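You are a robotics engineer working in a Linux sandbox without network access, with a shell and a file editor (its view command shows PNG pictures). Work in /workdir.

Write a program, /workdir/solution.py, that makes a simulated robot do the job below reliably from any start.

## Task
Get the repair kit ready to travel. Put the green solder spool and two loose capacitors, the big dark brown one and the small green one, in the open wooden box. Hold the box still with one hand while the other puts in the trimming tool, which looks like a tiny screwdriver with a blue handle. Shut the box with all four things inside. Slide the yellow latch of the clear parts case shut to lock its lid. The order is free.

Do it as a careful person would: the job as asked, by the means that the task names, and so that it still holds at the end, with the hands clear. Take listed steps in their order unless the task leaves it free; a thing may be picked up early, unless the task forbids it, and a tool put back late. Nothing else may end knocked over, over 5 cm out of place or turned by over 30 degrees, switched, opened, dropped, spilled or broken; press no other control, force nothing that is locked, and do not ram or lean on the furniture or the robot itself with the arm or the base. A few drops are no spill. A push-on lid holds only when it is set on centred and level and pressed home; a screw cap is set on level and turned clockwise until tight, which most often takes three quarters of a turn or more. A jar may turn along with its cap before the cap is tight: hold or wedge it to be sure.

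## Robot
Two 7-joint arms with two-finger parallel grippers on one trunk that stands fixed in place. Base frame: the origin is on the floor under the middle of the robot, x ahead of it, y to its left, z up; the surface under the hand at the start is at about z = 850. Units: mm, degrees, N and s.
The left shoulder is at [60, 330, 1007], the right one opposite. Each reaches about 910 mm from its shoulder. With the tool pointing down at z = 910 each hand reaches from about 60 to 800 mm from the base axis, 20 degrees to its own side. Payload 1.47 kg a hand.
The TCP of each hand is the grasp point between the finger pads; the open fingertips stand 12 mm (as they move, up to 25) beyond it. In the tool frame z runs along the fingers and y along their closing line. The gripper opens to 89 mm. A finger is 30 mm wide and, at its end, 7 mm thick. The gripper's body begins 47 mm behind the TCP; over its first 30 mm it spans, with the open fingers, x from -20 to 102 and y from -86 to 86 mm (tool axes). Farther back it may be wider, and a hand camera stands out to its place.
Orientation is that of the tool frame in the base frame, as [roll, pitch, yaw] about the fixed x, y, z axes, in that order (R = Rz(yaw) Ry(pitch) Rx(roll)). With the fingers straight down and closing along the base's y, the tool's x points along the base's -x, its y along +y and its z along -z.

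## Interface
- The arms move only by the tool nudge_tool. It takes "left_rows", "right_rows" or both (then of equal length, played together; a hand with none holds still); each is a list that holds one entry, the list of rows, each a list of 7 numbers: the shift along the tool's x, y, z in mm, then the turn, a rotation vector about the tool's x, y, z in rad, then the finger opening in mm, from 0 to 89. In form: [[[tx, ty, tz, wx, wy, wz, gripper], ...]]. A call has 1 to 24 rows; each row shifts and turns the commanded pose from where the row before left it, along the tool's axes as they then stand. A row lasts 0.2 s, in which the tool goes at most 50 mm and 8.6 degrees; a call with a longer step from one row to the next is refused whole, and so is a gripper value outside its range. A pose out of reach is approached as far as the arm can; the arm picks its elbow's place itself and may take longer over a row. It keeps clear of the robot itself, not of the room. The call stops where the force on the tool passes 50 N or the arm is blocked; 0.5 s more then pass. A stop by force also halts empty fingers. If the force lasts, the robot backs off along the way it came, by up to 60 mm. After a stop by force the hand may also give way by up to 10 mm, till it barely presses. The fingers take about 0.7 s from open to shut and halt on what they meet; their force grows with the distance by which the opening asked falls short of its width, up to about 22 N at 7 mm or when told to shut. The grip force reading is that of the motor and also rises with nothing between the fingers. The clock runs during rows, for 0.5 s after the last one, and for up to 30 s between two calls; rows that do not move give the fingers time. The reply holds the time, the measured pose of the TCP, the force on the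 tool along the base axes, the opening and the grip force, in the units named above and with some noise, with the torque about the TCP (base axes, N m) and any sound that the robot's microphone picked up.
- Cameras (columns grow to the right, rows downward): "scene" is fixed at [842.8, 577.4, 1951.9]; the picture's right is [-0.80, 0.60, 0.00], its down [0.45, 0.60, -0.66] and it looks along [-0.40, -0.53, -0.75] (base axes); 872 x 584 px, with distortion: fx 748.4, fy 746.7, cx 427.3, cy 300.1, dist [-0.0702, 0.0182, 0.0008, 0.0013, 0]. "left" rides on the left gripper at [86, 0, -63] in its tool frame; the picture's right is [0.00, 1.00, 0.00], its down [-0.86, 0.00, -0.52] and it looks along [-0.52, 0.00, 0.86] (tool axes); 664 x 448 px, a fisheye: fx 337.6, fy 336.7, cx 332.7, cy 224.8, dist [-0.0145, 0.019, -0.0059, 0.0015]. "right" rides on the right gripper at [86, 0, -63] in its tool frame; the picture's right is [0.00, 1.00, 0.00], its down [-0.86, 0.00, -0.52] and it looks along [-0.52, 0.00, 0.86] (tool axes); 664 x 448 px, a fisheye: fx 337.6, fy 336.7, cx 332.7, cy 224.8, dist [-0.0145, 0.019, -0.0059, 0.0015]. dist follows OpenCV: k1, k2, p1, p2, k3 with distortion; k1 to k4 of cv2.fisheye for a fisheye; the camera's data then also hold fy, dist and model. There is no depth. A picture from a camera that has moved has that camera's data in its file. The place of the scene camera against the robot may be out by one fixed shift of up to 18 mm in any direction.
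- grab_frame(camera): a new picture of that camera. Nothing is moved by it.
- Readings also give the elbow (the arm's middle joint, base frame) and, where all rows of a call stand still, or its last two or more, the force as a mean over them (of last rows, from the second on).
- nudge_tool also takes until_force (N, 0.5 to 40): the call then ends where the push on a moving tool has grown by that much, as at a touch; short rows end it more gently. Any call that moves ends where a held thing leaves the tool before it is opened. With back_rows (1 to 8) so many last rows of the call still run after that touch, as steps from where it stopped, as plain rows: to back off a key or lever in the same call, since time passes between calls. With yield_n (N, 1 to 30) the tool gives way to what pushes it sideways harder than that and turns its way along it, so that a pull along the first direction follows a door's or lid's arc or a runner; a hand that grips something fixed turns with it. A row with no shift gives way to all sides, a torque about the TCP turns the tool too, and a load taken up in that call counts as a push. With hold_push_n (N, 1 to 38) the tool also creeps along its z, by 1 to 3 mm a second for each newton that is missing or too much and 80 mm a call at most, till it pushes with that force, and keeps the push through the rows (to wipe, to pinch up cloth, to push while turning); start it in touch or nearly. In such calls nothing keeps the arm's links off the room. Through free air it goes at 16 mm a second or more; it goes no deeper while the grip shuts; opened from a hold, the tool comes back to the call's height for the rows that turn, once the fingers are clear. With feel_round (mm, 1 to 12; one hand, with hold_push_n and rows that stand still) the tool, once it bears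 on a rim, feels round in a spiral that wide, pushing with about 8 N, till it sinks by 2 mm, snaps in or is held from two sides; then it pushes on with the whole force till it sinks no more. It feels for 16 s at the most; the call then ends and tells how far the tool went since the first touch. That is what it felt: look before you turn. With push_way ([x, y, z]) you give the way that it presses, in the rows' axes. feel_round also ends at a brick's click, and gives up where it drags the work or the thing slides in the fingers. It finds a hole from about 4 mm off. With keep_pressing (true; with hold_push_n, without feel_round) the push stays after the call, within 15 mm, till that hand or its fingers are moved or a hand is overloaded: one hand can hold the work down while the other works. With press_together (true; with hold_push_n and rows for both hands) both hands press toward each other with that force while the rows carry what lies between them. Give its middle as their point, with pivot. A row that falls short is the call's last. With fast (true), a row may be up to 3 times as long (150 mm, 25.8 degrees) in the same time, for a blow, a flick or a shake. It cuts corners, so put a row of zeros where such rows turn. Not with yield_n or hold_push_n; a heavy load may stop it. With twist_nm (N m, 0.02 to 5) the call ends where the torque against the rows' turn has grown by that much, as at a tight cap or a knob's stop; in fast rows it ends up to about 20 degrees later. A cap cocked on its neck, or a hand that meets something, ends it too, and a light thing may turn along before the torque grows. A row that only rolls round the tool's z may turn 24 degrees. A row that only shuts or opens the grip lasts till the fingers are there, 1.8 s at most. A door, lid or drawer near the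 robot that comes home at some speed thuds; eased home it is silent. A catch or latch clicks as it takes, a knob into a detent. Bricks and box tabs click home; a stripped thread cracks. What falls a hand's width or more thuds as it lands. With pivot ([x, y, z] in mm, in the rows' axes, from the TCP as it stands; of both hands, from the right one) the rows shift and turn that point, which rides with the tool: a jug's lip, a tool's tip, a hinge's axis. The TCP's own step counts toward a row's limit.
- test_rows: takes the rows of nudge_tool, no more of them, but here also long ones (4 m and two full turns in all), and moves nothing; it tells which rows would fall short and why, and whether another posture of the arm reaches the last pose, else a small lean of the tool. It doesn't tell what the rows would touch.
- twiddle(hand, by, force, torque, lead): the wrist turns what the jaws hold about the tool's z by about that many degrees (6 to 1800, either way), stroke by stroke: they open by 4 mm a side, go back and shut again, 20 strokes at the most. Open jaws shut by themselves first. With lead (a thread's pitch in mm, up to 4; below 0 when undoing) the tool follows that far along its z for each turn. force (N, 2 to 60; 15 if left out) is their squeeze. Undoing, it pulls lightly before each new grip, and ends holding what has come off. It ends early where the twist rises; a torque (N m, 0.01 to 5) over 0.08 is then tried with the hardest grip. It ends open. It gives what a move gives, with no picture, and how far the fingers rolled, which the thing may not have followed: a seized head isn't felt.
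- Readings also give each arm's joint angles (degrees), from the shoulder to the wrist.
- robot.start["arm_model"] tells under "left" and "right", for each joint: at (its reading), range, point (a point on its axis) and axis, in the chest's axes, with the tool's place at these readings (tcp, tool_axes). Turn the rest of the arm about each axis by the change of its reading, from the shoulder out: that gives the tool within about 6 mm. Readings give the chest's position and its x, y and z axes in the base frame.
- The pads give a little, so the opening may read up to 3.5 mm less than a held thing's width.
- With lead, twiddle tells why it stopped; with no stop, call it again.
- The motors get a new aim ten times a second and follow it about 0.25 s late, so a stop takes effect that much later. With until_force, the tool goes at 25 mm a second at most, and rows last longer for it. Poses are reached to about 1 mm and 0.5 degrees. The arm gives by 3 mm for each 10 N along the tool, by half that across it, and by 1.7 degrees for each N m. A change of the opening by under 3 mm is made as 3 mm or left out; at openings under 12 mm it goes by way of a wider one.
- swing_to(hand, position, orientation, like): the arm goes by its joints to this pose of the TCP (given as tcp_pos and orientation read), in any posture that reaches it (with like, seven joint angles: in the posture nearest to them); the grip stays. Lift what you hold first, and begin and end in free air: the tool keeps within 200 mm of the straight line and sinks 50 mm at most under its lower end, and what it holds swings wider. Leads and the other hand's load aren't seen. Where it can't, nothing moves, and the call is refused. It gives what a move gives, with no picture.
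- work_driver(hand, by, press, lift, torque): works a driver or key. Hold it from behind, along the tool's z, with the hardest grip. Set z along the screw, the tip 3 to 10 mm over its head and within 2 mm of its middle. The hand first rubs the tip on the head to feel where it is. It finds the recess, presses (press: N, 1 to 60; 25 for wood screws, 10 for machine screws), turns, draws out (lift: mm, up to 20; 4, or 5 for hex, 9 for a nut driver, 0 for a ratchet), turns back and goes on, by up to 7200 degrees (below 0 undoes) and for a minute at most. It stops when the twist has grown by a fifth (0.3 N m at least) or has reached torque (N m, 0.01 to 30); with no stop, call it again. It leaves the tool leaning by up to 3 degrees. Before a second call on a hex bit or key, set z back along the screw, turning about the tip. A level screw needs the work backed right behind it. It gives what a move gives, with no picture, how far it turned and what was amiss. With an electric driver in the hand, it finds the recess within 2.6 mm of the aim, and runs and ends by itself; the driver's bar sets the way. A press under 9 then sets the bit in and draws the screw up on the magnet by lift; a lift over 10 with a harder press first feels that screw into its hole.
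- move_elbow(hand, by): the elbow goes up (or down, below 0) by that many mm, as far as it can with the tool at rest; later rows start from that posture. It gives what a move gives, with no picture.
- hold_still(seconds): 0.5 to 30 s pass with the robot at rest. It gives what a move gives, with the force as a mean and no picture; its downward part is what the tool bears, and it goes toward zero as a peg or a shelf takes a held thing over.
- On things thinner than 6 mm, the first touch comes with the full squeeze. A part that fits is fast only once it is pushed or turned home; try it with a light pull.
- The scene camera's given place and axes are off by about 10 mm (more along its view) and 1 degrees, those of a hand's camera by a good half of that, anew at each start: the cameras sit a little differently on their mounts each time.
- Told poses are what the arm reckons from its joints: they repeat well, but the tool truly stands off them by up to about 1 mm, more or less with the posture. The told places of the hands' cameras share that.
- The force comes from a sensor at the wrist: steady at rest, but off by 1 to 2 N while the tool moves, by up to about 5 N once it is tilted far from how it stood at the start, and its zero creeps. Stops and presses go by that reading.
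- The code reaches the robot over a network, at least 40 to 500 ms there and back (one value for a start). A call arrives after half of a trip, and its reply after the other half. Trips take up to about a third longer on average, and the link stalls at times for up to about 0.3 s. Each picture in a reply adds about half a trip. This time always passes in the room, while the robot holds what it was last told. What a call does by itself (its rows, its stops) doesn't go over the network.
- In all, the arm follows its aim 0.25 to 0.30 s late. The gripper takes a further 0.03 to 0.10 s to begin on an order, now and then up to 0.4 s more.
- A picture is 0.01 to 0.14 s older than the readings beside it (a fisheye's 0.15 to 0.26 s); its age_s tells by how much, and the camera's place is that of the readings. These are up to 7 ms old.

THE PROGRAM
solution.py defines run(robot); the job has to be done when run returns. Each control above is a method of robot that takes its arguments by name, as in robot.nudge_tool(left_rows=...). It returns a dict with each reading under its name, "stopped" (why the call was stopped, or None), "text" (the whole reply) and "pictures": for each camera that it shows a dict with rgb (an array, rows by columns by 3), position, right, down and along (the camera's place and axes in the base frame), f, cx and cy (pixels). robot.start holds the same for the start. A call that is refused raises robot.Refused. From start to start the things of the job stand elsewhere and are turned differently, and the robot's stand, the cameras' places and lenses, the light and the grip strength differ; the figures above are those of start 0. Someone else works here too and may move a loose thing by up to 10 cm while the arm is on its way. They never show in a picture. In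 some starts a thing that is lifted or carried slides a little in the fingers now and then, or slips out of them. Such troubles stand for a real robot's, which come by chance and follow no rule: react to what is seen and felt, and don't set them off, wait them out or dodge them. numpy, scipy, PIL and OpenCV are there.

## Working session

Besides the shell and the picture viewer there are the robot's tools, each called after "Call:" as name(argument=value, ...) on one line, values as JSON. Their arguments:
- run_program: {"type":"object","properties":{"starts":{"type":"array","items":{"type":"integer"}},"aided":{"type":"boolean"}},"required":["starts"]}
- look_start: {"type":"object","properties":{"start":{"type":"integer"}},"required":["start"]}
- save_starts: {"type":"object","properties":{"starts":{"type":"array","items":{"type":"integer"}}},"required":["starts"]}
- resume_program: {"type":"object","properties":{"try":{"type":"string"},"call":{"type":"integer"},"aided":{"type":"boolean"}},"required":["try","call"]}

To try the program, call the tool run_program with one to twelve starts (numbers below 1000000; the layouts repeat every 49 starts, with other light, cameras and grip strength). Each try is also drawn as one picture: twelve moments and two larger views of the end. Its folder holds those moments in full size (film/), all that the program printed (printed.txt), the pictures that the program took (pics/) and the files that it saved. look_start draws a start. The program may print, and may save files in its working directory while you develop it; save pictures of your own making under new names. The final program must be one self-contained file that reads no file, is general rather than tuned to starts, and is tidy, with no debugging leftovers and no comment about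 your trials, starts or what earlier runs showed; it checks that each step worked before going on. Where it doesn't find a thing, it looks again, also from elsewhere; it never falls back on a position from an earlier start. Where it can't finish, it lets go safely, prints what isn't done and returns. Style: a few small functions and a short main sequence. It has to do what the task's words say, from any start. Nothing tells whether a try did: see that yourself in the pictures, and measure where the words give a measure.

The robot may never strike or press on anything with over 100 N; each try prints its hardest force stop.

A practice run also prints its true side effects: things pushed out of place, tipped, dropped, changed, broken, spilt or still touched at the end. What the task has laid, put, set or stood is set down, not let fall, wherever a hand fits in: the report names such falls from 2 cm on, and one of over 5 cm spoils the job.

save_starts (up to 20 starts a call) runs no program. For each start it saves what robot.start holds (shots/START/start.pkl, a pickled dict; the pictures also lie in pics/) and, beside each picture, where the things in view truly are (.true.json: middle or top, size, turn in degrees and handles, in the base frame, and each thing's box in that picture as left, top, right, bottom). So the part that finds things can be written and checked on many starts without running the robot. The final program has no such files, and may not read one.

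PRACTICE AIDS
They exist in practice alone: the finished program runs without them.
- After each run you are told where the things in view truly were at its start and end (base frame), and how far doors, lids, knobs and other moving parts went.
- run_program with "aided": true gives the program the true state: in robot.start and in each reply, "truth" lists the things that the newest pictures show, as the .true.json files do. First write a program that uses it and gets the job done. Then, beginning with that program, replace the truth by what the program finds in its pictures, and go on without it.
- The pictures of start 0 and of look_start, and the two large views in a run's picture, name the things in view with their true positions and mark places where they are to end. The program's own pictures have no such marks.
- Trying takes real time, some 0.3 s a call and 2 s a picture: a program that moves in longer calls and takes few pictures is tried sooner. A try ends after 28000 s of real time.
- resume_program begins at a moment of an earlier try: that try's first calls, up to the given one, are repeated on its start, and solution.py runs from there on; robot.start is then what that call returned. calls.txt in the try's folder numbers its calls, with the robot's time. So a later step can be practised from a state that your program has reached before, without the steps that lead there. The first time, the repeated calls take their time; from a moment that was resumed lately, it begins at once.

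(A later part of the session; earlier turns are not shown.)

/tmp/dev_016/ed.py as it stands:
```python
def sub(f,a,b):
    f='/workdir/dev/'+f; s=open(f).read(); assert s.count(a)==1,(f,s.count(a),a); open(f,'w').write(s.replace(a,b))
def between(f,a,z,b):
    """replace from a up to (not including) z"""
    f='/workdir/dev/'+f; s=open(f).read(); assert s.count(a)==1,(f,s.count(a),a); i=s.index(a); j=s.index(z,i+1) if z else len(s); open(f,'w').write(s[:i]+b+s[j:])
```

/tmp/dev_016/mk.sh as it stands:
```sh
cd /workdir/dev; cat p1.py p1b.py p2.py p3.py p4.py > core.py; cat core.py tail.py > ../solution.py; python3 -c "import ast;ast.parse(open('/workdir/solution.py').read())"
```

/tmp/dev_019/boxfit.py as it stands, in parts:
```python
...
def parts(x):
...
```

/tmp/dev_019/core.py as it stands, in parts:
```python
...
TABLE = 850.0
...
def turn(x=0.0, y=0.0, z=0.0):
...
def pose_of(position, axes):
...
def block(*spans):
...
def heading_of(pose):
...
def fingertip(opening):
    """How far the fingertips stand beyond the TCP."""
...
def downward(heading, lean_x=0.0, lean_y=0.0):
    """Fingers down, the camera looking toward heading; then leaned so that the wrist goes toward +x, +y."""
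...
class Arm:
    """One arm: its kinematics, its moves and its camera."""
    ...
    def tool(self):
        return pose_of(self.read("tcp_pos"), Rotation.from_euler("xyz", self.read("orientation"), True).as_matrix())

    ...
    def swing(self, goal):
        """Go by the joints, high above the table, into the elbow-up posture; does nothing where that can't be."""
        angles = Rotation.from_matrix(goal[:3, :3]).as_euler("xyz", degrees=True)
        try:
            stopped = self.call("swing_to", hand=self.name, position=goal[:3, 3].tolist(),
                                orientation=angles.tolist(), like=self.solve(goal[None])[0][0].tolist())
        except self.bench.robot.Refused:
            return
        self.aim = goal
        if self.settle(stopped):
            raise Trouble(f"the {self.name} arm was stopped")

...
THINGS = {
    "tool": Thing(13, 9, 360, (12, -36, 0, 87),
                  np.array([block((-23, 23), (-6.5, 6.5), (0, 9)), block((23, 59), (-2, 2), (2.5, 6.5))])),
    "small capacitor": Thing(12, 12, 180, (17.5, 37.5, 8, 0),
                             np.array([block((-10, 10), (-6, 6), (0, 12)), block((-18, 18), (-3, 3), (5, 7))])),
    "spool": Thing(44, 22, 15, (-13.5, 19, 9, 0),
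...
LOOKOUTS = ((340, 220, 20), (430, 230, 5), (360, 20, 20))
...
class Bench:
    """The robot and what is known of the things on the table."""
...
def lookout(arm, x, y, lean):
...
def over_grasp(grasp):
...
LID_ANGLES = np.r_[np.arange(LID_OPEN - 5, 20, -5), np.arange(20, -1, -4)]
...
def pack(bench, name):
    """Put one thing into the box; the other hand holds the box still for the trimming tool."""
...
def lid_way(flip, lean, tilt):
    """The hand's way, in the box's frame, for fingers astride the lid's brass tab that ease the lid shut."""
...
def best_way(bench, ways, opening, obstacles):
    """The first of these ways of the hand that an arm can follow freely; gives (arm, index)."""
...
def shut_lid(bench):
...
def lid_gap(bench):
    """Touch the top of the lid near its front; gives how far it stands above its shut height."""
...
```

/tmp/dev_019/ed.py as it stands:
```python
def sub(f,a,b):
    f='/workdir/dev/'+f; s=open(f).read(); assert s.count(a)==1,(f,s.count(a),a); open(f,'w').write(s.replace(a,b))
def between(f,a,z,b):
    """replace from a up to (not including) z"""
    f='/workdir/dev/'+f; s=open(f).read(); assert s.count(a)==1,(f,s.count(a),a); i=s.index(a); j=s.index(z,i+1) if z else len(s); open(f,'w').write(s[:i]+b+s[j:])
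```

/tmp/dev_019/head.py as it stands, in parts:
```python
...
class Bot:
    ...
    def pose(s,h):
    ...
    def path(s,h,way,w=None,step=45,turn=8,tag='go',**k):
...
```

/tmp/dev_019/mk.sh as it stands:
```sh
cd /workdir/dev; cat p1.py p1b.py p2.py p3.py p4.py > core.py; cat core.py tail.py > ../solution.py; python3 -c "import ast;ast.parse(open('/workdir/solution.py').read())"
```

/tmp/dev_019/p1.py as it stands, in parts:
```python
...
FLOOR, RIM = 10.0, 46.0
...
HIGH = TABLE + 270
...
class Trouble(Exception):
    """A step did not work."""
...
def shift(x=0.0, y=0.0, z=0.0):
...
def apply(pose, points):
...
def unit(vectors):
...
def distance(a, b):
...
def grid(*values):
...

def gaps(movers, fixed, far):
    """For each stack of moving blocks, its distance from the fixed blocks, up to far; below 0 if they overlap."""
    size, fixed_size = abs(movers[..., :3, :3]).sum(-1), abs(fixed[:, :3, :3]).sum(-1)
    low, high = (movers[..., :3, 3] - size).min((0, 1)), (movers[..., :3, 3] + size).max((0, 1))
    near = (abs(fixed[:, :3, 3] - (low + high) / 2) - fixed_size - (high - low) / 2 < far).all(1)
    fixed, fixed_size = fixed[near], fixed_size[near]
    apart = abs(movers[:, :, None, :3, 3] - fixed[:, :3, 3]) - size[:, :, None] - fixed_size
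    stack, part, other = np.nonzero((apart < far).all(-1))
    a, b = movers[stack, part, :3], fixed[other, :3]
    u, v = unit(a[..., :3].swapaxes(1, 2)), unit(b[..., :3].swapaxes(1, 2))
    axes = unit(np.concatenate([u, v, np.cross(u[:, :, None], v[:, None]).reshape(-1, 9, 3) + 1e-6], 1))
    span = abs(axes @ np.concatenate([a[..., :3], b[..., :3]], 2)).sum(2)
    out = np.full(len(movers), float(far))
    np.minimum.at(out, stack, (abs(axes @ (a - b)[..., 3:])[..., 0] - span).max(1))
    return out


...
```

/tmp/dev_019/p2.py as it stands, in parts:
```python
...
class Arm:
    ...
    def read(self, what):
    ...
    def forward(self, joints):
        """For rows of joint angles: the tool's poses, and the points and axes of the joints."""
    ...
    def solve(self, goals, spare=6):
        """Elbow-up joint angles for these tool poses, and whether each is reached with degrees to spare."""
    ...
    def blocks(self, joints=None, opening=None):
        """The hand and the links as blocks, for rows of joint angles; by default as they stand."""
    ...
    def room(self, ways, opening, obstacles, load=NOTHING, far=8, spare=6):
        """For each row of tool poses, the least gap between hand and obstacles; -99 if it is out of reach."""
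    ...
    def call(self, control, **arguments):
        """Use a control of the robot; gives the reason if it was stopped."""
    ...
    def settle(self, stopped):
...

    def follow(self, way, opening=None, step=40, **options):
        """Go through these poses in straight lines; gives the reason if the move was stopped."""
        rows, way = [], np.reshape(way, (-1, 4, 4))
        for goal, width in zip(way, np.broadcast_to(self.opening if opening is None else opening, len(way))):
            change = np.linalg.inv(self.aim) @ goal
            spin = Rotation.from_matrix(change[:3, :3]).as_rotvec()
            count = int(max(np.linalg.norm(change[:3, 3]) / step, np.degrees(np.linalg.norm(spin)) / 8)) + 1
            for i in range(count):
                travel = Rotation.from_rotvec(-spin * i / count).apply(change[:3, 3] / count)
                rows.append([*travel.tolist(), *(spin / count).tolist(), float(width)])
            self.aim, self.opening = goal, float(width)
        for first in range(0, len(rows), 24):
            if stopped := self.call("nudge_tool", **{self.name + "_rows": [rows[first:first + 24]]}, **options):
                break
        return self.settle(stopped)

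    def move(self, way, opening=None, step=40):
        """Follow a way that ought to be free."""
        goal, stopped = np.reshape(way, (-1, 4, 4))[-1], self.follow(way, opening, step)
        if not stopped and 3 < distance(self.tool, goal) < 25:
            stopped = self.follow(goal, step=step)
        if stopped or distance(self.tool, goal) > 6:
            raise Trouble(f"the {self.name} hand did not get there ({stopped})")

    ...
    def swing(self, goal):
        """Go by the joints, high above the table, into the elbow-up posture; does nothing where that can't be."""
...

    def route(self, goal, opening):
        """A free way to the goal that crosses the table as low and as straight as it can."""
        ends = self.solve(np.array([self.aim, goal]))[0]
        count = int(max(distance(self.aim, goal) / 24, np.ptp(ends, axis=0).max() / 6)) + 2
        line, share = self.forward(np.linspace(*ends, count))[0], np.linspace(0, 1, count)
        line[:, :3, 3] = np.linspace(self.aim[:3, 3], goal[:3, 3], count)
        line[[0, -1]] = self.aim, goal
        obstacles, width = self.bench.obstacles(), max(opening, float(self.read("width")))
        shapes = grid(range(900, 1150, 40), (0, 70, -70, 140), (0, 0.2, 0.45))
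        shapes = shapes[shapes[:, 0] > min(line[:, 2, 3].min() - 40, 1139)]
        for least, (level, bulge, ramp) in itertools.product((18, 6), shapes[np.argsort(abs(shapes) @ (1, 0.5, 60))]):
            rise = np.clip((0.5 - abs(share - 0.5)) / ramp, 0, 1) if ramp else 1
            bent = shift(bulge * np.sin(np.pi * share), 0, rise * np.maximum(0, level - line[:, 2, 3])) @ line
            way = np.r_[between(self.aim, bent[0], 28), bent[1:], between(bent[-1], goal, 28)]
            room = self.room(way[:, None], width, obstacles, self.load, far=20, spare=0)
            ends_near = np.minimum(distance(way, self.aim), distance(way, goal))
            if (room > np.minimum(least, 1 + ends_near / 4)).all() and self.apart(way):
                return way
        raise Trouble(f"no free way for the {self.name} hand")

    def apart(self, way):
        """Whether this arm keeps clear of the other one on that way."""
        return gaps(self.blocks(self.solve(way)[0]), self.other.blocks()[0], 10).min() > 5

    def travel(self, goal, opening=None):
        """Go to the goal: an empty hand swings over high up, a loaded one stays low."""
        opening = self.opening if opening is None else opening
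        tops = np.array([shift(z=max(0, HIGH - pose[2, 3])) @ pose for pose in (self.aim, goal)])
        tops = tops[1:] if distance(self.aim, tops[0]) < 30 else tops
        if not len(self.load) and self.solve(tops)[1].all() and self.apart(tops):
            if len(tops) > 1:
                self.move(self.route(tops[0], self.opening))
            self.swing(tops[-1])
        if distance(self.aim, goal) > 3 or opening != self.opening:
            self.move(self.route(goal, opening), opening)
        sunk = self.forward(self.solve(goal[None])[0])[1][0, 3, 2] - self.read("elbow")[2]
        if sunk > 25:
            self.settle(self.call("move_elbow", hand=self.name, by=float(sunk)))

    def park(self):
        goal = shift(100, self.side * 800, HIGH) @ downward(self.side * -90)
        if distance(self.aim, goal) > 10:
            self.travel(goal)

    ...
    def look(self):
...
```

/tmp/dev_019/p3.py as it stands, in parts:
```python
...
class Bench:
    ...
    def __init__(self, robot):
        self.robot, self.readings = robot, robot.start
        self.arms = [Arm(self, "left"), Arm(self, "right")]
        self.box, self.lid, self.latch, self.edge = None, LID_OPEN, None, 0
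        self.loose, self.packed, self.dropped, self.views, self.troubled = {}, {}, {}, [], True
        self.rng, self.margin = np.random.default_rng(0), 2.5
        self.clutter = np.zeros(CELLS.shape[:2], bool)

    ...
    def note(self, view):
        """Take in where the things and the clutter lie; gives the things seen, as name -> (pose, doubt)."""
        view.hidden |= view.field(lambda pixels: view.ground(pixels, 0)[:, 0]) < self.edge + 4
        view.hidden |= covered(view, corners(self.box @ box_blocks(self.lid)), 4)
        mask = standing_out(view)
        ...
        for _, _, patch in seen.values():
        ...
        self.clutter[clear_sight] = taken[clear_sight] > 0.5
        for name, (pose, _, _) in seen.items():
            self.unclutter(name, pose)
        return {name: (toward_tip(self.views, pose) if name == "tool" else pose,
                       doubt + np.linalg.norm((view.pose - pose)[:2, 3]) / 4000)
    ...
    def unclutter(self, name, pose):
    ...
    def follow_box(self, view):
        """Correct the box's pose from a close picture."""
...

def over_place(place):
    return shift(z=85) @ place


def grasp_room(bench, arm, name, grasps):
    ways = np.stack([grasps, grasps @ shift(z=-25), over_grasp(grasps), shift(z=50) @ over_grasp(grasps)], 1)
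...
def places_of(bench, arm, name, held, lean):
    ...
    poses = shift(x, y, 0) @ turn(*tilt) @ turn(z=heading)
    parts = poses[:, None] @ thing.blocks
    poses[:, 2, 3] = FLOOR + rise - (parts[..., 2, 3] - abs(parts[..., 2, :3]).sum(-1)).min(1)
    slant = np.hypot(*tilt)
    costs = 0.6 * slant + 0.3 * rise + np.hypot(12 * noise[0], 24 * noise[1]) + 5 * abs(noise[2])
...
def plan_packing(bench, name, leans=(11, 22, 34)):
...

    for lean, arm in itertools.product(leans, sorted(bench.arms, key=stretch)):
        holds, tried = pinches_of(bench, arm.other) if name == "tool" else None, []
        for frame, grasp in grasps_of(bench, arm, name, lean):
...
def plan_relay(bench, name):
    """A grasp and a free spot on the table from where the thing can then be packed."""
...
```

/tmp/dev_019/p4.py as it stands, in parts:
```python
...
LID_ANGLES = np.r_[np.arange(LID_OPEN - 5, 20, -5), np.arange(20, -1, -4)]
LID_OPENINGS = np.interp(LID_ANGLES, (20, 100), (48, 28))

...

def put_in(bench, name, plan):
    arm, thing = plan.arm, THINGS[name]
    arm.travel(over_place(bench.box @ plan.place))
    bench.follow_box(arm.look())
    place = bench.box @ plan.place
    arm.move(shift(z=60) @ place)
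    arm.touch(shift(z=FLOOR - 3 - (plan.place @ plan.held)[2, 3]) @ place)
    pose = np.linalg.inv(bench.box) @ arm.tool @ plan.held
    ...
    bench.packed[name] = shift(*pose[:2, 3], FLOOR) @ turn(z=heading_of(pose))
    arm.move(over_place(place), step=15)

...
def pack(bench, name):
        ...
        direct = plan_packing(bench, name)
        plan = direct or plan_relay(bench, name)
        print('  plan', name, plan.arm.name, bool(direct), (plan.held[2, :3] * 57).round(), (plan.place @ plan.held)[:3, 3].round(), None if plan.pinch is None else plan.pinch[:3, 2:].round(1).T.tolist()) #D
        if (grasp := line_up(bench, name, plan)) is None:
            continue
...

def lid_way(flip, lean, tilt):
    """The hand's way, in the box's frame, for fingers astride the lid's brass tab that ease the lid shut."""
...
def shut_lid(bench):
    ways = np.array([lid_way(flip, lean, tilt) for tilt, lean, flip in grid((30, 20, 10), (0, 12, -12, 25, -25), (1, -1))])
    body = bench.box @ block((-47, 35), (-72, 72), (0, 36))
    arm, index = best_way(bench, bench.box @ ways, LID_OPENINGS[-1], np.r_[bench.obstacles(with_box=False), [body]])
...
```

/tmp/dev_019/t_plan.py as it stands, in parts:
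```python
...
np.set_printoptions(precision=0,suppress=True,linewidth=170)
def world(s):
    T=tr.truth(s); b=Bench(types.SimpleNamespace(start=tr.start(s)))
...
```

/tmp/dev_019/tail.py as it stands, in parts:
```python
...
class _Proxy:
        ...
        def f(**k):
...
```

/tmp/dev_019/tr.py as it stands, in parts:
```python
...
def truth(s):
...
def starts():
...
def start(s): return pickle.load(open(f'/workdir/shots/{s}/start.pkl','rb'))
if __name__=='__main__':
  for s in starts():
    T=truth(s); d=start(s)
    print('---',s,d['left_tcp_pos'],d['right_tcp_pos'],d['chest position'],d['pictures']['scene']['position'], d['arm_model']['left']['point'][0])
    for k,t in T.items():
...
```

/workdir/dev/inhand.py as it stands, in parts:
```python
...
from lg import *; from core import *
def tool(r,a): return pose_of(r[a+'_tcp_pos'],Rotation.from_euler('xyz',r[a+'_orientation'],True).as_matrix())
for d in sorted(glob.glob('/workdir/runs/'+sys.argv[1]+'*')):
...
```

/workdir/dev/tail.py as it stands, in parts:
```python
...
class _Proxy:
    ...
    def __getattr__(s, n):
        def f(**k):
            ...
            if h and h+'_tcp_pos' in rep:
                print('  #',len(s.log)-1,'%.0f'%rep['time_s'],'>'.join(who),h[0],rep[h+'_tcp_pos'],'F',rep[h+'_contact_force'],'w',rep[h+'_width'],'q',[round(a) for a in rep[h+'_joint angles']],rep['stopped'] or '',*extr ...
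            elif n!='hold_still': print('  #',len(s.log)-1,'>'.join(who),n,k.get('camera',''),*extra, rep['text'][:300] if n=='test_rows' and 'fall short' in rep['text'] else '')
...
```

```bash
cd /workdir/dev; cat > /tmp/e.py <<'E'
import sys; sys.path.insert(0,'/workdir/dev')
from ed import *
between('p2.py','    def follow(self','    def move(self','''    def follow(self, way, opening=None, step=40, **options):
        """Go through these poses in straight lines; gives the reason if the move was stopped."""
        rows, passed, way = [], [], np.reshape(way, (-1, 4, 4))
        for goal, width in zip(way, np.broadcast_to(self.opening if opening is None else opening, len(way))):
            change = np.linalg.inv(self.aim) @ goal
            spin = Rotation.from_matrix(change[:3, :3]).as_rotvec()
            count = int(max(np.linalg.norm(change[:3, 3]) / step, np.degrees(np.linalg.norm(spin)) / 8)) + 1
            for i in range(count):
                travel = Rotation.from_rotvec(-spin * i / count).apply(change[:3, 3] / count)
                rows.append([*travel.tolist(), *(spin / count).tolist(), float(width)])
            passed.extend(np.linspace(self.aim, goal, count + 1)[1:])
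            self.aim, self.opening = goal, float(width)
        for first in range(0, len(rows), 24):
            stopped = self.call("nudge_tool", **{self.name + "_rows": [rows[first:first + 24]]}, **options)
            if stopped or distance(self.tool, passed[first:first + 24][-1]) > 15:
                break
        return self.settle(stopped)

''')
between('p2.py','    def route(self','    def park(self','''    def route(self, goal, opening):
        """A free way to the goal; with a load it rather goes round an obstacle than over it."""
        ends = self.solve(np.array([self.aim, goal]))[0]
        count = int(max(distance(self.aim, goal) / 24, np.ptp(ends, axis=0).max() / 6)) + 2
        line, share = self.forward(np.linspace(*ends, count))[0], np.linspace(0, 1, count)
        line[:, :3, 3] = np.linspace(self.aim[:3, 3], goal[:3, 3], count)
        line[[0, -1]] = self.aim, goal
        aside = unit(np.cross((goal - self.aim)[:3, 3] + (0, 1, 0), (0, 0, 1)))
        obstacles, width = self.bench.obstacles(), max(opening, float(self.read("width")))
        shapes = grid(range(900, 1150, 40), (0, 70, -70, 140, -140, 210, -210), (0, 0.2, 0.45))
        shapes = shapes[shapes[:, 0] > min(line[:, 2, 3].min() - 40, 1139)]
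        shapes = shapes[np.argsort(abs(shapes) @ (4 if len(self.load) else 1, 0.5, -60))]
        for least, (level, bulge, ramp) in itertools.product((18, 6), shapes):
            bend = np.clip((0.5 - abs(share - 0.5)) / ramp, 0, 1) if ramp else 1
            bent = shift(*bend * bulge * aside[:2, None], bend * np.maximum(0, level - line[:, 2, 3])) @ line
            way = np.r_[between(self.aim, bent[0], 28), bent[1:], between(bent[-1], goal, 28)]
            need = np.minimum(least, 1 + np.minimum(distance(way, self.aim), distance(way, goal)) / 4)
            if (self.room(way[:, None], width, obstacles, far=20, spare=0) > need).all() and self.clear(way, need):
                print('  route', least, level, bulge, ramp) if len(self.load) else 0 #D
                return way
        raise Trouble(f"no free way for the {self.name} hand")

    def clear(self, way, need):
        """Whether this arm keeps off the other one on that way, and its load off everything."""
        other = self.other.blocks()[0]
        if len(self.load):
            if (gaps(way[:, None] @ self.load, np.r_[self.bench.obstacles(), other], 6) < np.minimum(need, 5)).any():
                return False
        return (gaps(self.blocks(self.solve(way)[0]), other, 30) > 1.5 * need).all()

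    def top(self, pose):
        """The pose, lifted high above the table and brought within the arm's reach."""
        inward = unit((self.points[0] - pose[:3, 3])[:2])
        tops = shift(*np.outer(inward, (0, 60, -60, 120, 180)), max(0, HIGH - pose[2, 3])) @ pose
        return tops[np.argmax(self.solve(tops)[1])]

    def travel(self, goal, opening=None):
        """Go to the goal: an empty hand swings over high up, a loaded one stays low."""
        opening = self.opening if opening is None else opening
        tops = np.array([self.top(self.aim), self.top(goal)])
        tops = tops[1:] if self.aim[2, 3] > HIGH - 30 else tops
        if not len(self.load) and self.solve(tops)[1].all() and self.clear(tops, 4):
            if len(tops) > 1:
                self.move(self.route(tops[0], self.opening))
            self.swing(tops[-1])
        if distance(self.aim, goal) > 3 or opening != self.opening:
            self.move(self.route(goal, opening), opening)
        sunk = self.forward(self.solve(goal[None])[0])[1][0, 3, 2] - self.read("elbow")[2]
        if sunk > 25:
            self.settle(self.call("move_elbow", hand=self.name, by=float(sunk)))

''')
sub('p1.py','''def gaps(movers''','''def lowest(blocks):
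    return (blocks[..., 2, 3] - abs(blocks[..., 2, :3]).sum(-1)).min(-1)


def gaps(movers''')
sub('p3.py','''    parts = poses[:, None] @ thing.blocks
    poses[:, 2, 3] = FLOOR + rise - (parts[..., 2, 3] - abs(parts[..., 2, :3]).sum(-1)).min(1)
''','''    poses[:, 2, 3] = FLOOR + rise - lowest(poses[:, None] @ thing.blocks)
''')
sub('p3.py','''def over_place(place):
    return shift(z=85) @ place


''','')
sub('p3.py','''        for name, (pose, _, _) in seen.items():
            self.unclutter(name, pose)
        return''','''        for name, pose in [*self.loose.items(), *((name, found[0]) for name, found in seen.items())]:
            self.unclutter(name, pose)
        return''')
sub('p3.py','''    for lean, arm in itertools.product(leans, sorted(bench.arms, key=stretch)):
''','''    choices = itertools.product(leans, sorted(bench.arms, key=stretch))
    for lean, arm in sorted(choices, key=lambda choice: bench.goes[name, choice[1]] // 2):
''')
sub('p3.py','''        self.rng, self.margin = np.random.default_rng(0), 2.5
''','''        self.rng, self.margin, self.goes = np.random.default_rng(0), 2.5, collections.Counter()
''')
sub('p4.py','''        plan = direct or plan_relay(bench, name)
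''','''        plan = direct or plan_relay(bench, name)
        bench.goes[name, plan.arm] += 1
''')
sub('p4.py','''    arm.travel(over_place(bench.box @ plan.place))
    bench.follow_box(arm.look())
    place = bench.box @ plan.place
    arm.move(shift(z=60) @ place)
''','''    over_rim = shift(z=RIM + 7 - lowest(plan.place @ arm.load))
    arm.travel(over_rim @ bench.box @ plan.place)
    bench.follow_box(arm.look())
    place = bench.box @ plan.place
    arm.move(over_rim @ place)
''')
sub('p4.py','arm.move(over_place(place), step=15)','arm.move(shift(z=85) @ place, step=15)')
E
python3 /tmp/e.py; sh mk.sh; cat t_route.py 2>/dev/null | head -5; ls
```

```text
base.py
boxfit.py
brief.sh
cam.py
col.py
core.py
ed.py
fing.py
fing2.py
fitlib.py
fix0.pkl
fy.pkl
gt.pkl
gt.py
head.py
inhand.py
kin.py
lg.py
mk.sh
mont.py
p1.py
p1b.py
p2.py
p3.py
p4.py
pics.py
replay.py
show.sh
t_all.py
t_cal.py
t_crop.py
t_feat.py
t_ik.py
t_miss.py
t_per.py
t_pin.py
t_plan.py
t_shots.py
t_x.py
tab.py
tail.py
tr.py
views.py
x1.py
x_lid.py
x_lid2.py
```

```bash
cd /workdir/dev; cat > t_route.py <<'E'
exec(open('core.py').read())
import tr,lg,time,types,sys,io
np.set_printoptions(precision=0,suppress=True,linewidth=170)
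src=open('t_plan.py').read(); exec(src[src.index('def world'):src.index('if __name__')])
def call(self,control,**k):
    r=self.bench.readings; n=self.name; P=self.aim
    if control=='swing_to': P=pose_of(k['position'],Rotation.from_euler('xyz',k['orientation'],True).as_matrix())
    q,ok=self.solve(P[None],0)
    if not ok[0]: print(' UNREACH',P[:3,3],end='')
    r[n+'_tcp_pos']=P[:3,3]; r[n+'_orientation']=Rotation.from_matrix(P[:3,:3]).as_euler('xyz',True); r[n+'_joint angles']=q[0]
    r[n+'_elbow']=self.forward(q)[1][0,3]; r[n+'_width']=self.opening or getattr(self,'w',6); r['stopped']=None
Arm.call=call; Arm.look=lambda s:None; Bench.follow_box=lambda s,v:None
def line_up(bench,name,plan):
    arm=plan.arm; arm.other.park(); g=bench.loose[name]@np.linalg.inv(plan.held); arm.travel(over_grasp(g),THINGS[name].width+14); arm.w=THINGS[name].width; arm.other.w=6; return g
_hb=hold_box
_print=print
def print(*a,**k):
    if a[0]=='  route': _print(' r%d/%d/%d/%.1f'%(a[1],a[2]-900,a[3],a[4]),end='')
    elif a[0]=='  plan': _print(' |',a[1][:3],a[2][0],'' if a[3] else 'relay',end='')
    elif not str(a[0]).startswith('  '): _print(*a,**k)
def lock(bench):
    ways = shift(z=60 + fingertip(20) + np.array([45, 6])) @ downward(np.array([180, 0]))[:, None]
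    arm, index = best_way(bench, bench.latch @ ways, 20, bench.obstacles()); arm.travel(bench.latch@ways[index,0],20)
for s in [int(a) for a in sys.argv[1:]] or [s for s in tr.starts() if s<49 and s!=1]:
    b=world(s); b.readings=dict(b.readings); print('%2d'%s,end=''); t=time.time()
    try:
        for a in b.arms: lookout(a,*LOOKOUTS[-1])
        for k in THINGS: pack(b,k)
        shut_lid(b); lid_gap(b); lock(b)
        for a in b.arms: a.park()
    except Trouble as e: print(' TROUBLE',e,end='')
    print(' %.0fs'%(time.time()-t),flush=True)
E
timeout 560 python3 t_route.py
```

```text
 0 | too r  r18/80/-70/0.0 | sma l  r18/0/-210/0.2 | spo r  r18/0/-210/0.0 | big r  r18/120/-70/0.0 5s
 2 | too r  r18/0/0/0.5 r18/120/-70/0.0 | sma r  r18/160/0/0.2 | spo l  r18/80/-70/0.2 | big l  r18/80/-70/0.5 9s
 3 | too l  r18/0/0/0.5 r18/40/0/0.5 | sma r  r18/0/0/0.5 | spo l  r18/0/0/0.5 | big r  r18/0/0/0.5 8s
 4 | too r  r18/0/70/0.5 | sma r  r18/0/70/0.2 | spo r  r18/0/70/0.5 | big l  r18/0/0/0.5 23s
 5 | too r  r18/0/0/0.5 | sma r  r18/0/0/0.5 | spo r  r18/0/0/0.5 | big l  r18/0/-140/0.5 5s
 6 | too r  r18/0/-140/0.0 | sma r  r18/0/-210/0.2 | spo l  r18/160/0/0.0 | big r  r18/0/-140/0.2 6s
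 7 | too r  r18/0/140/0.2 | sma r  r18/40/210/0.2 | spo r  r18/0/70/0.2 | big r  r18/0/70/0.2 5s
 8 | too r  r18/0/140/0.2 | sma r  r18/0/210/0.2 | spo l  r18/0/140/0.0 | big l  r18/120/210/0.2 16s
 9 | too r  r18/0/0/0.5 | sma r  r18/0/-70/0.5 | spo r  r18/0/-70/0.2 | big r  r18/0/0/0.5 4s
10 | too r  r18/0/70/0.5 | sma l  r18/0/140/0.5 | spo l  r18/0/70/0.2 | big l  r18/0/70/0.2 5s
12 | too r  r18/0/-70/0.5 | sma l  r18/0/-70/0.5 | spo l  r18/0/-70/0.5 | big r  r18/0/-70/0.5 5s
13 | too r  r18/0/-70/0.5 | sma r  r18/0/-70/0.5 | spo l  r18/0/-70/0.5 | big l  r18/0/0/0.5 6s
14 | too r  r18/40/0/0.5 r18/40/70/0.2 | sma l  r18/0/0/0.5 | spo l  r18/0/0/0.5 | big l  r18/0/0/0.5 11s
15 | too r  r18/0/-70/0.0 | sma r  r18/0/-140/0.2 | spo l  r18/160/0/0.0 | big l  r18/0/-140/0.5 5s
16 | too r  r18/0/0/0.5 r18/200/0/0.0 | sma r  TROUBLE no free way for the left hand 18s
17 | too r relay r18/0/0/0.5 | too l  r18/0/210/0.2 r18/160/0/0.2 | sma l  r18/0/0/0.5 | spo l  r18/0/0/0.5 | big l  r18/0/0/0.5 35s
18 | too r  r18/0/0/0.5 | sma r  r18/0/0/0.5 | spo l  r18/0/0/0.5 | big l  r18/0/0/0.5 4s
19 | too r  r18/0/0/0.5 r18/40/70/0.5 | sma r  r18/0/0/0.5 | spo r  r18/0/0/0.5 | big l  r18/0/0/0.5 8s
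20 | too r  r18/0/70/0.2 | sma r  r18/0/0/0.5 | spo l  r18/0/0/0.5 | big l  r18/0/0/0.5 6s
21 | too l  r18/0/140/0.2 r18/40/-140/0.0 | sma l  r18/40/0/0.5 | spo l  r18/0/0/0.5 | big l  r18/0/0/0.5 17s
22 | too l  r18/0/0/0.5 r18/40/0/0.5 | sma l  r18/40/0/0.5 | spo l  r18/0/0/0.5 | big l  r18/0/-70/0.5 5s
23 | too r  r18/0/0/0.5 | sma r  r18/0/0/0.5 | spo l  r18/0/0/0.5 | big l  r18/0/0/0.5 3s
24 | too r  r18/120/-70/0.2 | sma l  r18/0/-140/0.2 | spo l  r18/0/-210/0.2 | big l  r18/0/-140/0.2 25s
25 | too r  r18/40/-70/0.2 | sma r  r18/0/-140/0.2 | spo l  r18/0/-210/0.2 | big l  r18/80/-70/0.5 3s
26 | too r  r18/0/70/0.2 | sma r  r18/0/70/0.2 | spo l  r18/0/70/0.2 | big l  r18/0/70/0.2 4s
27 | too r relay r18/0/-210/0.2 | too r  r18/0/0/0.5 r18/160/0/0.2 | sma r  r18/0/-140/0.2 | spo r  r18/0/140/0.0 | big l  r18/40/140/0.5 10s
28 | too r  r18/40/-70/0.2 | sma r  r18/160/70/0.0 | spo l  r18/0/-70/0.0 | big l  r18/0/-70/0.2 TROUBLE neither hand can get there 7s
29 | too l  r18/0/210/0.2 r18/40/-140/0.0 | sma l  r18/0/0/0.5 | spo l  r18/0/0/0.5 | big l  r18/0/0/0.5 16s
```

```bash
cd /workdir/dev; cat > /tmp/t2.py <<'E'
import sys,traceback
src=open('t_route.py').read()
exec(src[:src.index('for s in [int')])
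for s in [int(a) for a in sys.argv[1:]]:
    b=world(s); b.readings=dict(b.readings)
    try:
        for a in b.arms: lookout(a,*LOOKOUTS[-1])
        for k in THINGS: pack(b,k)
        shut_lid(b); lid_gap(b); lock(b)
    except Trouble as e:
        print([f.name for f in traceback.extract_tb(e.__traceback__)])
        print('box',b.box[:2,3],heading_of(b.box),'latch',b.latch[:2,3])
        for a in b.arms: print(a.name,a.aim[:3,3],heading_of(a.aim),a.aim[:3,2]*100,a.read('joint angles'),gaps(a.blocks(),a.other.blocks()[0],100),a.room(a.aim[None,None],a.opening,b.obstacles(),far=50,spare=0))
        a=b.arms[0]
        for dz in (0,20,40,80,120,160):
            w=(shift(z=dz)@a.aim)[None]; print(dz,gaps(a.blocks(a.solve(w)[0]),a.other.blocks()[0],100),a.room(w[None],a.opening,b.obstacles(),far=50,spare=0))
        print(a.top(a.aim)[:3,3])
E
python3 /tmp/t2.py 16 28
```

```text
Traceback (most recent call last):
  File "/tmp/t2.py", line 3, in <module>
    exec(src[:src.index('for s in [int')])
    ~~~~^^^^^^^^^^^^^^^^^^^^^^^^^^^^^^^^^^
  File "<string>", line 2, in <module>
ModuleNotFoundError: No module named 'tr'
```

```bash
cd /workdir/dev; PYTHONPATH=. python3 /tmp/t2.py 16 28
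```

```text
Traceback (most recent call last):
  File "/tmp/t2.py", line 3, in <module>
    exec(src[:src.index('for s in [int')])
    ~~~~^^^^^^^^^^^^^^^^^^^^^^^^^^^^^^^^^^
  File "<string>", line 1, in <module>
  File "<string>", line 11, in <module>
ModuleNotFoundError: No module named 'cv2'
```

```bash
cd /workdir/dev; echo $PYTHONPATH; cp /tmp/t2.py t_r2.py; python3 t_r2.py 16 28
```

```text
 | too r  r18/0/0/0.5 r18/200/0/0.0 | sma r ['<module>', 'pack', 'line_up', 'park', 'travel', 'route']
box [298.  89.] 153.0 latch [ 624. -249.]
left [254.  34. 967.] -27.000000000000007 [ 68. -35. -64.] [ 67. -46.   0. 169. -66.  33.  90.] [35.] [43.]
right [306. 132. 976.] 60.39333068665355 [-16. -28. -95.] [62. 27.  0. 77.  1. 95.  1.] [35.] [30.]
0 [35.] [43.]
20 [30.] [44.]
40 [22.] [44.]
80 [-18.] [44.]
120 [-58.] [44.]
160 [-75.] [44.]Traceback (most recent call last):
  File "/workdir/dev/t_r2.py", line 8, in <module>
    for k in THINGS: pack(b,k)
                     ~~~~^^^^^
  File "<string>", line 1057, in pack
  File "<string>", line 14, in line_up
  File "<string>", line 638, in park
  File "<string>", line 630, in travel
  File "<string>", line 604, in route
Trouble: no free way for the left hand

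During handling of the above exception, another exception occurred:

Traceback (most recent call last):
  File "/workdir/dev/t_r2.py", line 17, in <module>
    print(a.top(a.aim)[:3,3])
    ~~~~~^^^^^^^^^^^^^^^^^^^^
  File "<string>", line 18, in print
ValueError: The truth value of an array with more than one element is ambiguous. Use a.any() or a.all()
```

```bash
cd /workdir/dev; python3 - <<'E'
from ed import *
sub('p4.py','''            put_in(bench, name, plan)
            release_box''','''            put_in(bench, name, plan)
            plan.arm.park()
            release_box''')
sub('t_r2.py','print(a.top(a.aim)[:3,3])','pass')
E
sh mk.sh; python3 t_r2.py 16 28
```

```text
 | too r  r18/0/0/0.5 r18/200/0/0.0 | sma r  r18/0/-70/0.5 | spo r  r18/0/-140/0.2 | big r  r18/0/-140/0.2 | too r  r18/40/-70/0.2 | sma r  r18/160/70/0.0 | spo l  r18/0/-70/0.0 | big l  r18/0/-70/0.2['<module>', 'shut_lid', 'best_way']
box [256. 178.] 148.0 latch [ 574. -249.]
left [246. 143. 984.] 148.071301486729 [   0.   -1. -100.] [  45.  -44.    0.  151.    0.   73. -167.] [100.] [38.]
right [ 100. -800. 1120.] -90.00000000000001 [   0.    0. -100.] [-85.  -0.   0.  92.   0.  88.   5.] [100.] [50.]
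0 [100.] [38.]
20 [100.] [43.]
40 [100.] [48.]
80 [100.] [50.]
120 [100.] [50.]
160 [100.] [50.]
```

```bash
cd /workdir/dev; cat > t_lid.py <<'E'
import sys,traceback
src=open('t_route.py').read()
exec(src[:src.index('for s in [int')])
print=_print
b=world(28); b.loose={}
G=grid((30, 20, 10,0), (0, 12, -12, 25, -25), (1, -1))
ways = np.array([lid_way(flip, lean, tilt) for tilt, lean, flip in G])
body = b.box @ block((-47, 35), (-72, 72), (0, 36))
ob=np.r_[b.obstacles(with_box=False), [body]]
for g,w in zip(G,b.box@ways):
    o=str(g)
    for a in b.arms:
        r=a.room(w[:,None],48,ob); q,ok=a.solve(w); i=r.argmin(); o+=' | %.0f @%d q4 %.0f..%.0f q6 %.0f q7 %.0f..%.0f'%(r.min(),i,q[:,3].min(),q[:,3].max(),q[:,5].min(),q[:,6].min(),q[:,6].max())
    print(o)
E
python3 t_lid.py
```

```text
[30.  0.  1.] | -99 @15 q4 -179..178 q6 65 q7 86..89 | -113 @24 q4 69..89 q6 74 q7 -4..33
[30.  0. -1.] | -99 @15 q4 -179..178 q6 65 q7 -94..-91 | -113 @24 q4 69..89 q6 74 q7 -178..179
[30. 12.  1.] | -99 @15 q4 -179..180 q6 68 q7 99..128 | -78 @25 q4 88..105 q6 56 q7 -5..40
[30. 12. -1.] | -99 @15 q4 -179..180 q6 68 q7 -81..-52 | -99 @0 q4 88..105 q6 56 q7 -178..179
[ 30. -12.   1.] | -99 @15 q4 -179..179 q6 68 q7 47..79 | -99 @0 q4 32..68 q6 94 q7 -3..28
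[ 30. -12.  -1.] | -99 @15 q4 -179..179 q6 68 q7 -133..-101 | -99 @0 q4 32..68 q6 94 q7 -178..180
[30. 25.  1.] | -99 @16 q4 -179..180 q6 76 q7 109..154 | -44 @25 q4 104..120 q6 35 q7 -7..51
[30. 25. -1.] | -99 @16 q4 -179..180 q6 76 q7 -71..-26 | -99 @0 q4 104..120 q6 35 q7 -177..178
[ 30. -25.   1.] | -99 @17 q4 -179..179 q6 76 q7 23..70 | -99 @0 q4 -1..49 q6 112 q7 -3..28
[ 30. -25.  -1.] | -99 @17 q4 -179..179 q6 76 q7 -157..-110 | -99 @0 q4 6..49 q6 112 q7 -180..178
[20.  0.  1.] | -99 @17 q4 -180..179 q6 66 q7 88..89 | -73 @25 q4 75..89 q6 73 q7 -4..29
[20.  0. -1.] | -99 @17 q4 -180..179 q6 66 q7 -92..-91 | -99 @0 q4 75..89 q6 73 q7 -179..179
[20. 12.  1.] | -99 @18 q4 -180..179 q6 68 q7 99..117 | -53 @25 q4 93..105 q6 56 q7 -5..35
[20. 12. -1.] | -99 @18 q4 -180..179 q6 68 q7 -81..-63 | -99 @0 q4 93..105 q6 56 q7 -179..178
[ 20. -12.   1.] | -99 @18 q4 -179..180 q6 68 q7 59..79 | -99 @0 q4 37..68 q6 91 q7 -3..25
[ 20. -12.  -1.] | -99 @18 q4 -179..180 q6 68 q7 -121..-101 | -99 @0 q4 37..68 q6 91 q7 -179..179
[20. 25.  1.] | -99 @21 q4 118..178 q6 73 q7 109..142 | -33 @25 q4 108..120 q6 35 q7 -7..48
[20. 25. -1.] | -99 @21 q4 118..178 q6 73 q7 -71..-38 | -99 @0 q4 108..120 q6 35 q7 -179..177
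[ 20. -25.   1.] | -99 @21 q4 117..177 q6 73 q7 35..70 | -99 @0 q4 -1..48 q6 111 q7 -3..23
[ 20. -25.  -1.] | -99 @21 q4 117..177 q6 73 q7 -145..-110 | -99 @0 q4 -0..48 q6 111 q7 -180..178
[10.  0.  1.] | -99 @22 q4 118..177 q6 64 q7 88..89 | -28 @25 q4 76..91 q6 66 q7 -4..23
[10.  0. -1.] | -99 @22 q4 118..177 q6 64 q7 -92..-91 | -99 @0 q4 76..91 q6 66 q7 -178..180
[10. 12.  1.] | -99 @23 q4 118..176 q6 66 q7 99..111 | -28 @25 q4 98..106 q6 48 q7 -5..29
[10. 12. -1.] | -99 @23 q4 118..176 q6 66 q7 -81..-69 | -99 @0 q4 98..106 q6 48 q7 -178..180
[ 10. -12.   1.] | -99 @23 q4 118..175 q6 66 q7 66..79 | -99 @0 q4 37..72 q6 85 q7 -3..19
[ 10. -12.  -1.] | -99 @23 q4 118..175 q6 66 q7 -114..-101 | -99 @0 q4 37..72 q6 85 q7 -180..179
[10. 25.  1.] | 1 @22 q4 118..173 q6 71 q7 109..132 | -14 @25 q4 113..120 q6 31 q7 -7..41
[10. 25. -1.] | 1 @22 q4 118..173 q6 71 q7 -71..-48 | -99 @0 q4 113..120 q6 31 q7 -178..179
[ 10. -25.   1.] | 1 @22 q4 117..172 q6 71 q7 45..70 | -99 @0 q4 6..48 q6 112 q7 -3..18
[ 10. -25.  -1.] | 1 @22 q4 117..172 q6 71 q7 -135..-110 | -99 @0 q4 7..48 q6 112 q7 -180..178
[0. 0. 1.] | -2 @22 q4 118..170 q6 66 q7 89..89 | -2 @22 q4 76..95 q6 61 q7 -4..16
[ 0.  0. -1.] | -2 @22 q4 118..170 q6 66 q7 -91..-91 | -99 @0 q4 76..95 q6 61 q7 -180..179
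[ 0. 12.  1.] | -5 @22 q4 118..169 q6 67 q7 99..107 | -5 @22 q4 99..110 q6 42 q7 -5..19
[ 0. 12. -1.] | -5 @22 q4 118..169 q6 67 q7 -81..-73 | -99 @0 q4 99..110 q6 42 q7 -179..180
[  0. -12.   1.] | -5 @22 q4 118..169 q6 67 q7 71..79 | -99 @0 q4 37..77 q6 80 q7 -3..14
[  0. -12.  -1.] | -5 @22 q4 118..169 q6 67 q7 -109..-101 | -99 @0 q4 37..77 q6 80 q7 -179..180
[ 0. 25.  1.] | -8 @22 q4 118..167 q6 72 q7 109..125 | -8 @22 q4 117..123 q6 22 q7 -7..30
[ 0. 25. -1.] | -8 @22 q4 118..167 q6 72 q7 -71..-55 | -99 @0 q4 117..123 q6 22 q7 -178..180
[  0. -25.   1.] | -8 @22 q4 117..166 q6 72 q7 54..70 | -99 @0 q4 6..48 q6 105 q7 -3..16
[  0. -25.  -1.] | -8 @22 q4 117..166 q6 72 q7 -126..-110 | -99 @0 q4 6..48 q6 105 q7 -180..178
```

```bash
cd /workdir/dev; python3 - <<'E'
import tr,numpy as np
for s in tr.starts():
    if s<49:
        t=tr.truth(s)['wooden box']; print(s,np.round(t['centre'][:2]),round(t.get('yaw',0)),end=' | ')
E
grep -h "shut_lid" /workdir/runs/01[679]*/out.txt | grep -i "heard" | cut -c1-220 | head -20
```

```text
0 [327. 164.] 118 | 1 [306.  64.] -48 | 2 [251. 193.] 137 | 3 [343. 208.] 8 | 4 [224.  83.] 40 | 5 [306.  13.] -13 | 6 [355. 106.] 119 | 7 [353.  33.] 58 | 8 [340. 178.] 67 | 9 [393.  18.] -168 | 10 [388. 208.] 28 | 12 [271. 175.] 171 | 13 [339. 173.] 161 | 14 [327. 221.] -72 | 15 [348. 196.] 136 | 16 [298.  89.] 153 | 17 [379. 375.] -120 | 18 [385. 123.] -51 | 19 [494. 138.] -113 | 20 [328. 135.] -81 | 21 [358. 332.] -88 | 22 [418. 234.] 167 | 23 [424.   1.] 174 | 24 [432. 249.] 110 | 25 [337. 211.] 129 | 26 [394. 186.] 42 | 27 [264.  73.] 116 | 28 [256. 178.] 148 | 29 [422. 202.] -86 |   # 140 284 close_box>shut_lid l [440.9, 200.0, 921.7] F [0.2, 0.8, 0.5] w 43.2 q [34, 10, -27, 113, 21, 84, -63]  heard: thud
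  # 132 310 close_box>shut_lid l [336.3, 348.5, 922.3] F [-0.1, -0.3, 0.2] w 43.2 q [-16, -54, 34, 168, -1, 49, -20]  heard: thud
  # 117 250 close_box>shut_lid r [304.4, 84.6, 922.7] F [-0.1, -0.4, -0.1] w 43.2 q [21, -6, 33, 138, 46, 33, -170]  heard: thud
  # 117 270 close_box>shut_lid l [230.1, 206.9, 921.4] F [0.2, 0.0, 0.2] w 43.5 q [51, -56, 24, 171, -19, 71, -20]  heard: thud
  # 146 327 close_box>shut_lid l [331.0, 286.9, 918.1] F [0.1, -0.2, 0.5] w 46.5 q [-24, -38, 49, 151, 0, 66, 19]  heard: thud
  # 148 352 close_box>shut_lid l [446.1, 294.9, 920.4] F [0.2, 0.3, -0.2] w 46.4 q [19, -18, -27, 146, 30, 47, -8]  heard: thud
  # 113 223 close_box>shut_lid l [310.2, 176.1, 920.3] F [0.6, 0.9, -1.7] w 46.5 q [0, -12, 41, 135, -8, 80, -120]  heard: thud
```

```bash
cd /workdir/dev; cat > t_lid.py <<'E'
import sys,traceback
src=open('t_route.py').read()
exec(src[:src.index('for s in [int')])
print=_print
b=world(28); b.loose={}; b.clutter[:]=False; b.latch=None; b.edge=160
def cover(G,end):
    global LID_OPENINGS
    LID_OPENINGS = np.interp(LID_ANGLES, (20, 100), (end, 28))
    ways = np.array([lid_way(flip, lean, tilt) for tilt, lean, flip in G])[:,[0,1,5,9,13,17,20,22,23,24,25]]
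    for x in (225,255,290,340):
        o='x%d '%x
        for y in (0,90,180,270,370):
            for h in range(0,360,30):
                b.box=shift(x,y,TABLE)@turn(z=h)
                ob=np.r_[b.obstacles(with_box=False), [b.box @ block((-47, 35), (-72, 72), (0, 36))]]
                ok=np.array([a.room(b.box@ways,end,ob)>2 for a in b.arms]).any(0)
                o+='.' if not ok.any() else '%d'%(G[ok.argmax(),0]//10)
            o+=' '
        print(o,flush=True)
cover(grid((30, 20), (0, 12, -12, 25, -25), (1, -1)),48); print()
cover(grid((30, 20), (0, 12, -12, 25, -25,38,-38), (1, -1)),70); print()
cover(grid((30, 20,14), (0, 12, -12, 25, -25,38,-38,50,-50), (1, -1)),86)
E
time python3 t_lid.py
```

```text
x225 333333333333 333332333333 33333.3333.3 33333...33.. ..3333..233. 
x255 333333333333 333333333333 33333.333333 333333.3333. .333332.3333 
x290 333333333333 333333333333 333332333333 333333.33333 333333323333 
x340 333333333333 333333333333 333333333333 333333233333 333333333333 

x225 333333333333 333333333333 3333323333.3 333332.333.. ..33333.333. 
x255 333333333333 333333333333 333332333333 333333.3333. .3333332333. 
x290 333333333333 333333333333 333333333333 333333333333 .33333333333 
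x340 333333333333 333333333333 333333333333 333333333333 333333333333 

x225 333333333333 333333333333 3333333333.3 333333.333.. ..33333.333. 
x255 333333333333 333333333333 333333333333 333333.3333. .3333332333. 
x290 333333333333 333333333333 333333333333 333333333333 .33333333333 
x340 333333333333 333333333333 333333333333 333333333333 333333333333 
real	0m32.675s
user	0m32.807s
sys	0m0.040s
```

```bash
cd /workdir/dev; python3 - <<'E'
from ed import *
sub('p4.py','(20, 100), (48, 28))','(20, 100), (70, 28))')
sub('p4.py','''    ways = np.array([lid_way(flip, lean, tilt) for tilt, lean, flip in grid((30, 20, 10), (0, 12, -12, 25, -25), (1, -1))])
''','''    ways = np.array([lid_way(*style) for style in grid((30, 20), (0, 12, -12, 25, -25, 38, -38), (1, -1))])
''')
sub('p4.py','def lid_way(flip, lean, tilt):','def lid_way(tilt, lean, flip):')
sub('t_lid.py','lid_way(flip, lean, tilt)','lid_way(tilt, lean, flip)')
E
sh mk.sh; python3 t_route.py 28 2 12
```

```text
28 | too r  r18/40/-70/0.2 | sma r  r18/160/70/0.0 | spo l  r18/0/-70/0.0 | big l  r18/0/-70/0.2 7s
 2 | too r  r18/0/0/0.5 r18/120/-70/0.0 | sma r  r18/160/0/0.2 | spo l  r18/80/-70/0.2 | big l  r18/80/-70/0.5 12s
12 | too r  r18/0/-70/0.5 | sma l  r18/0/-70/0.5 | spo l  r18/0/-70/0.5 | big r  r18/0/-70/0.5 4s
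```

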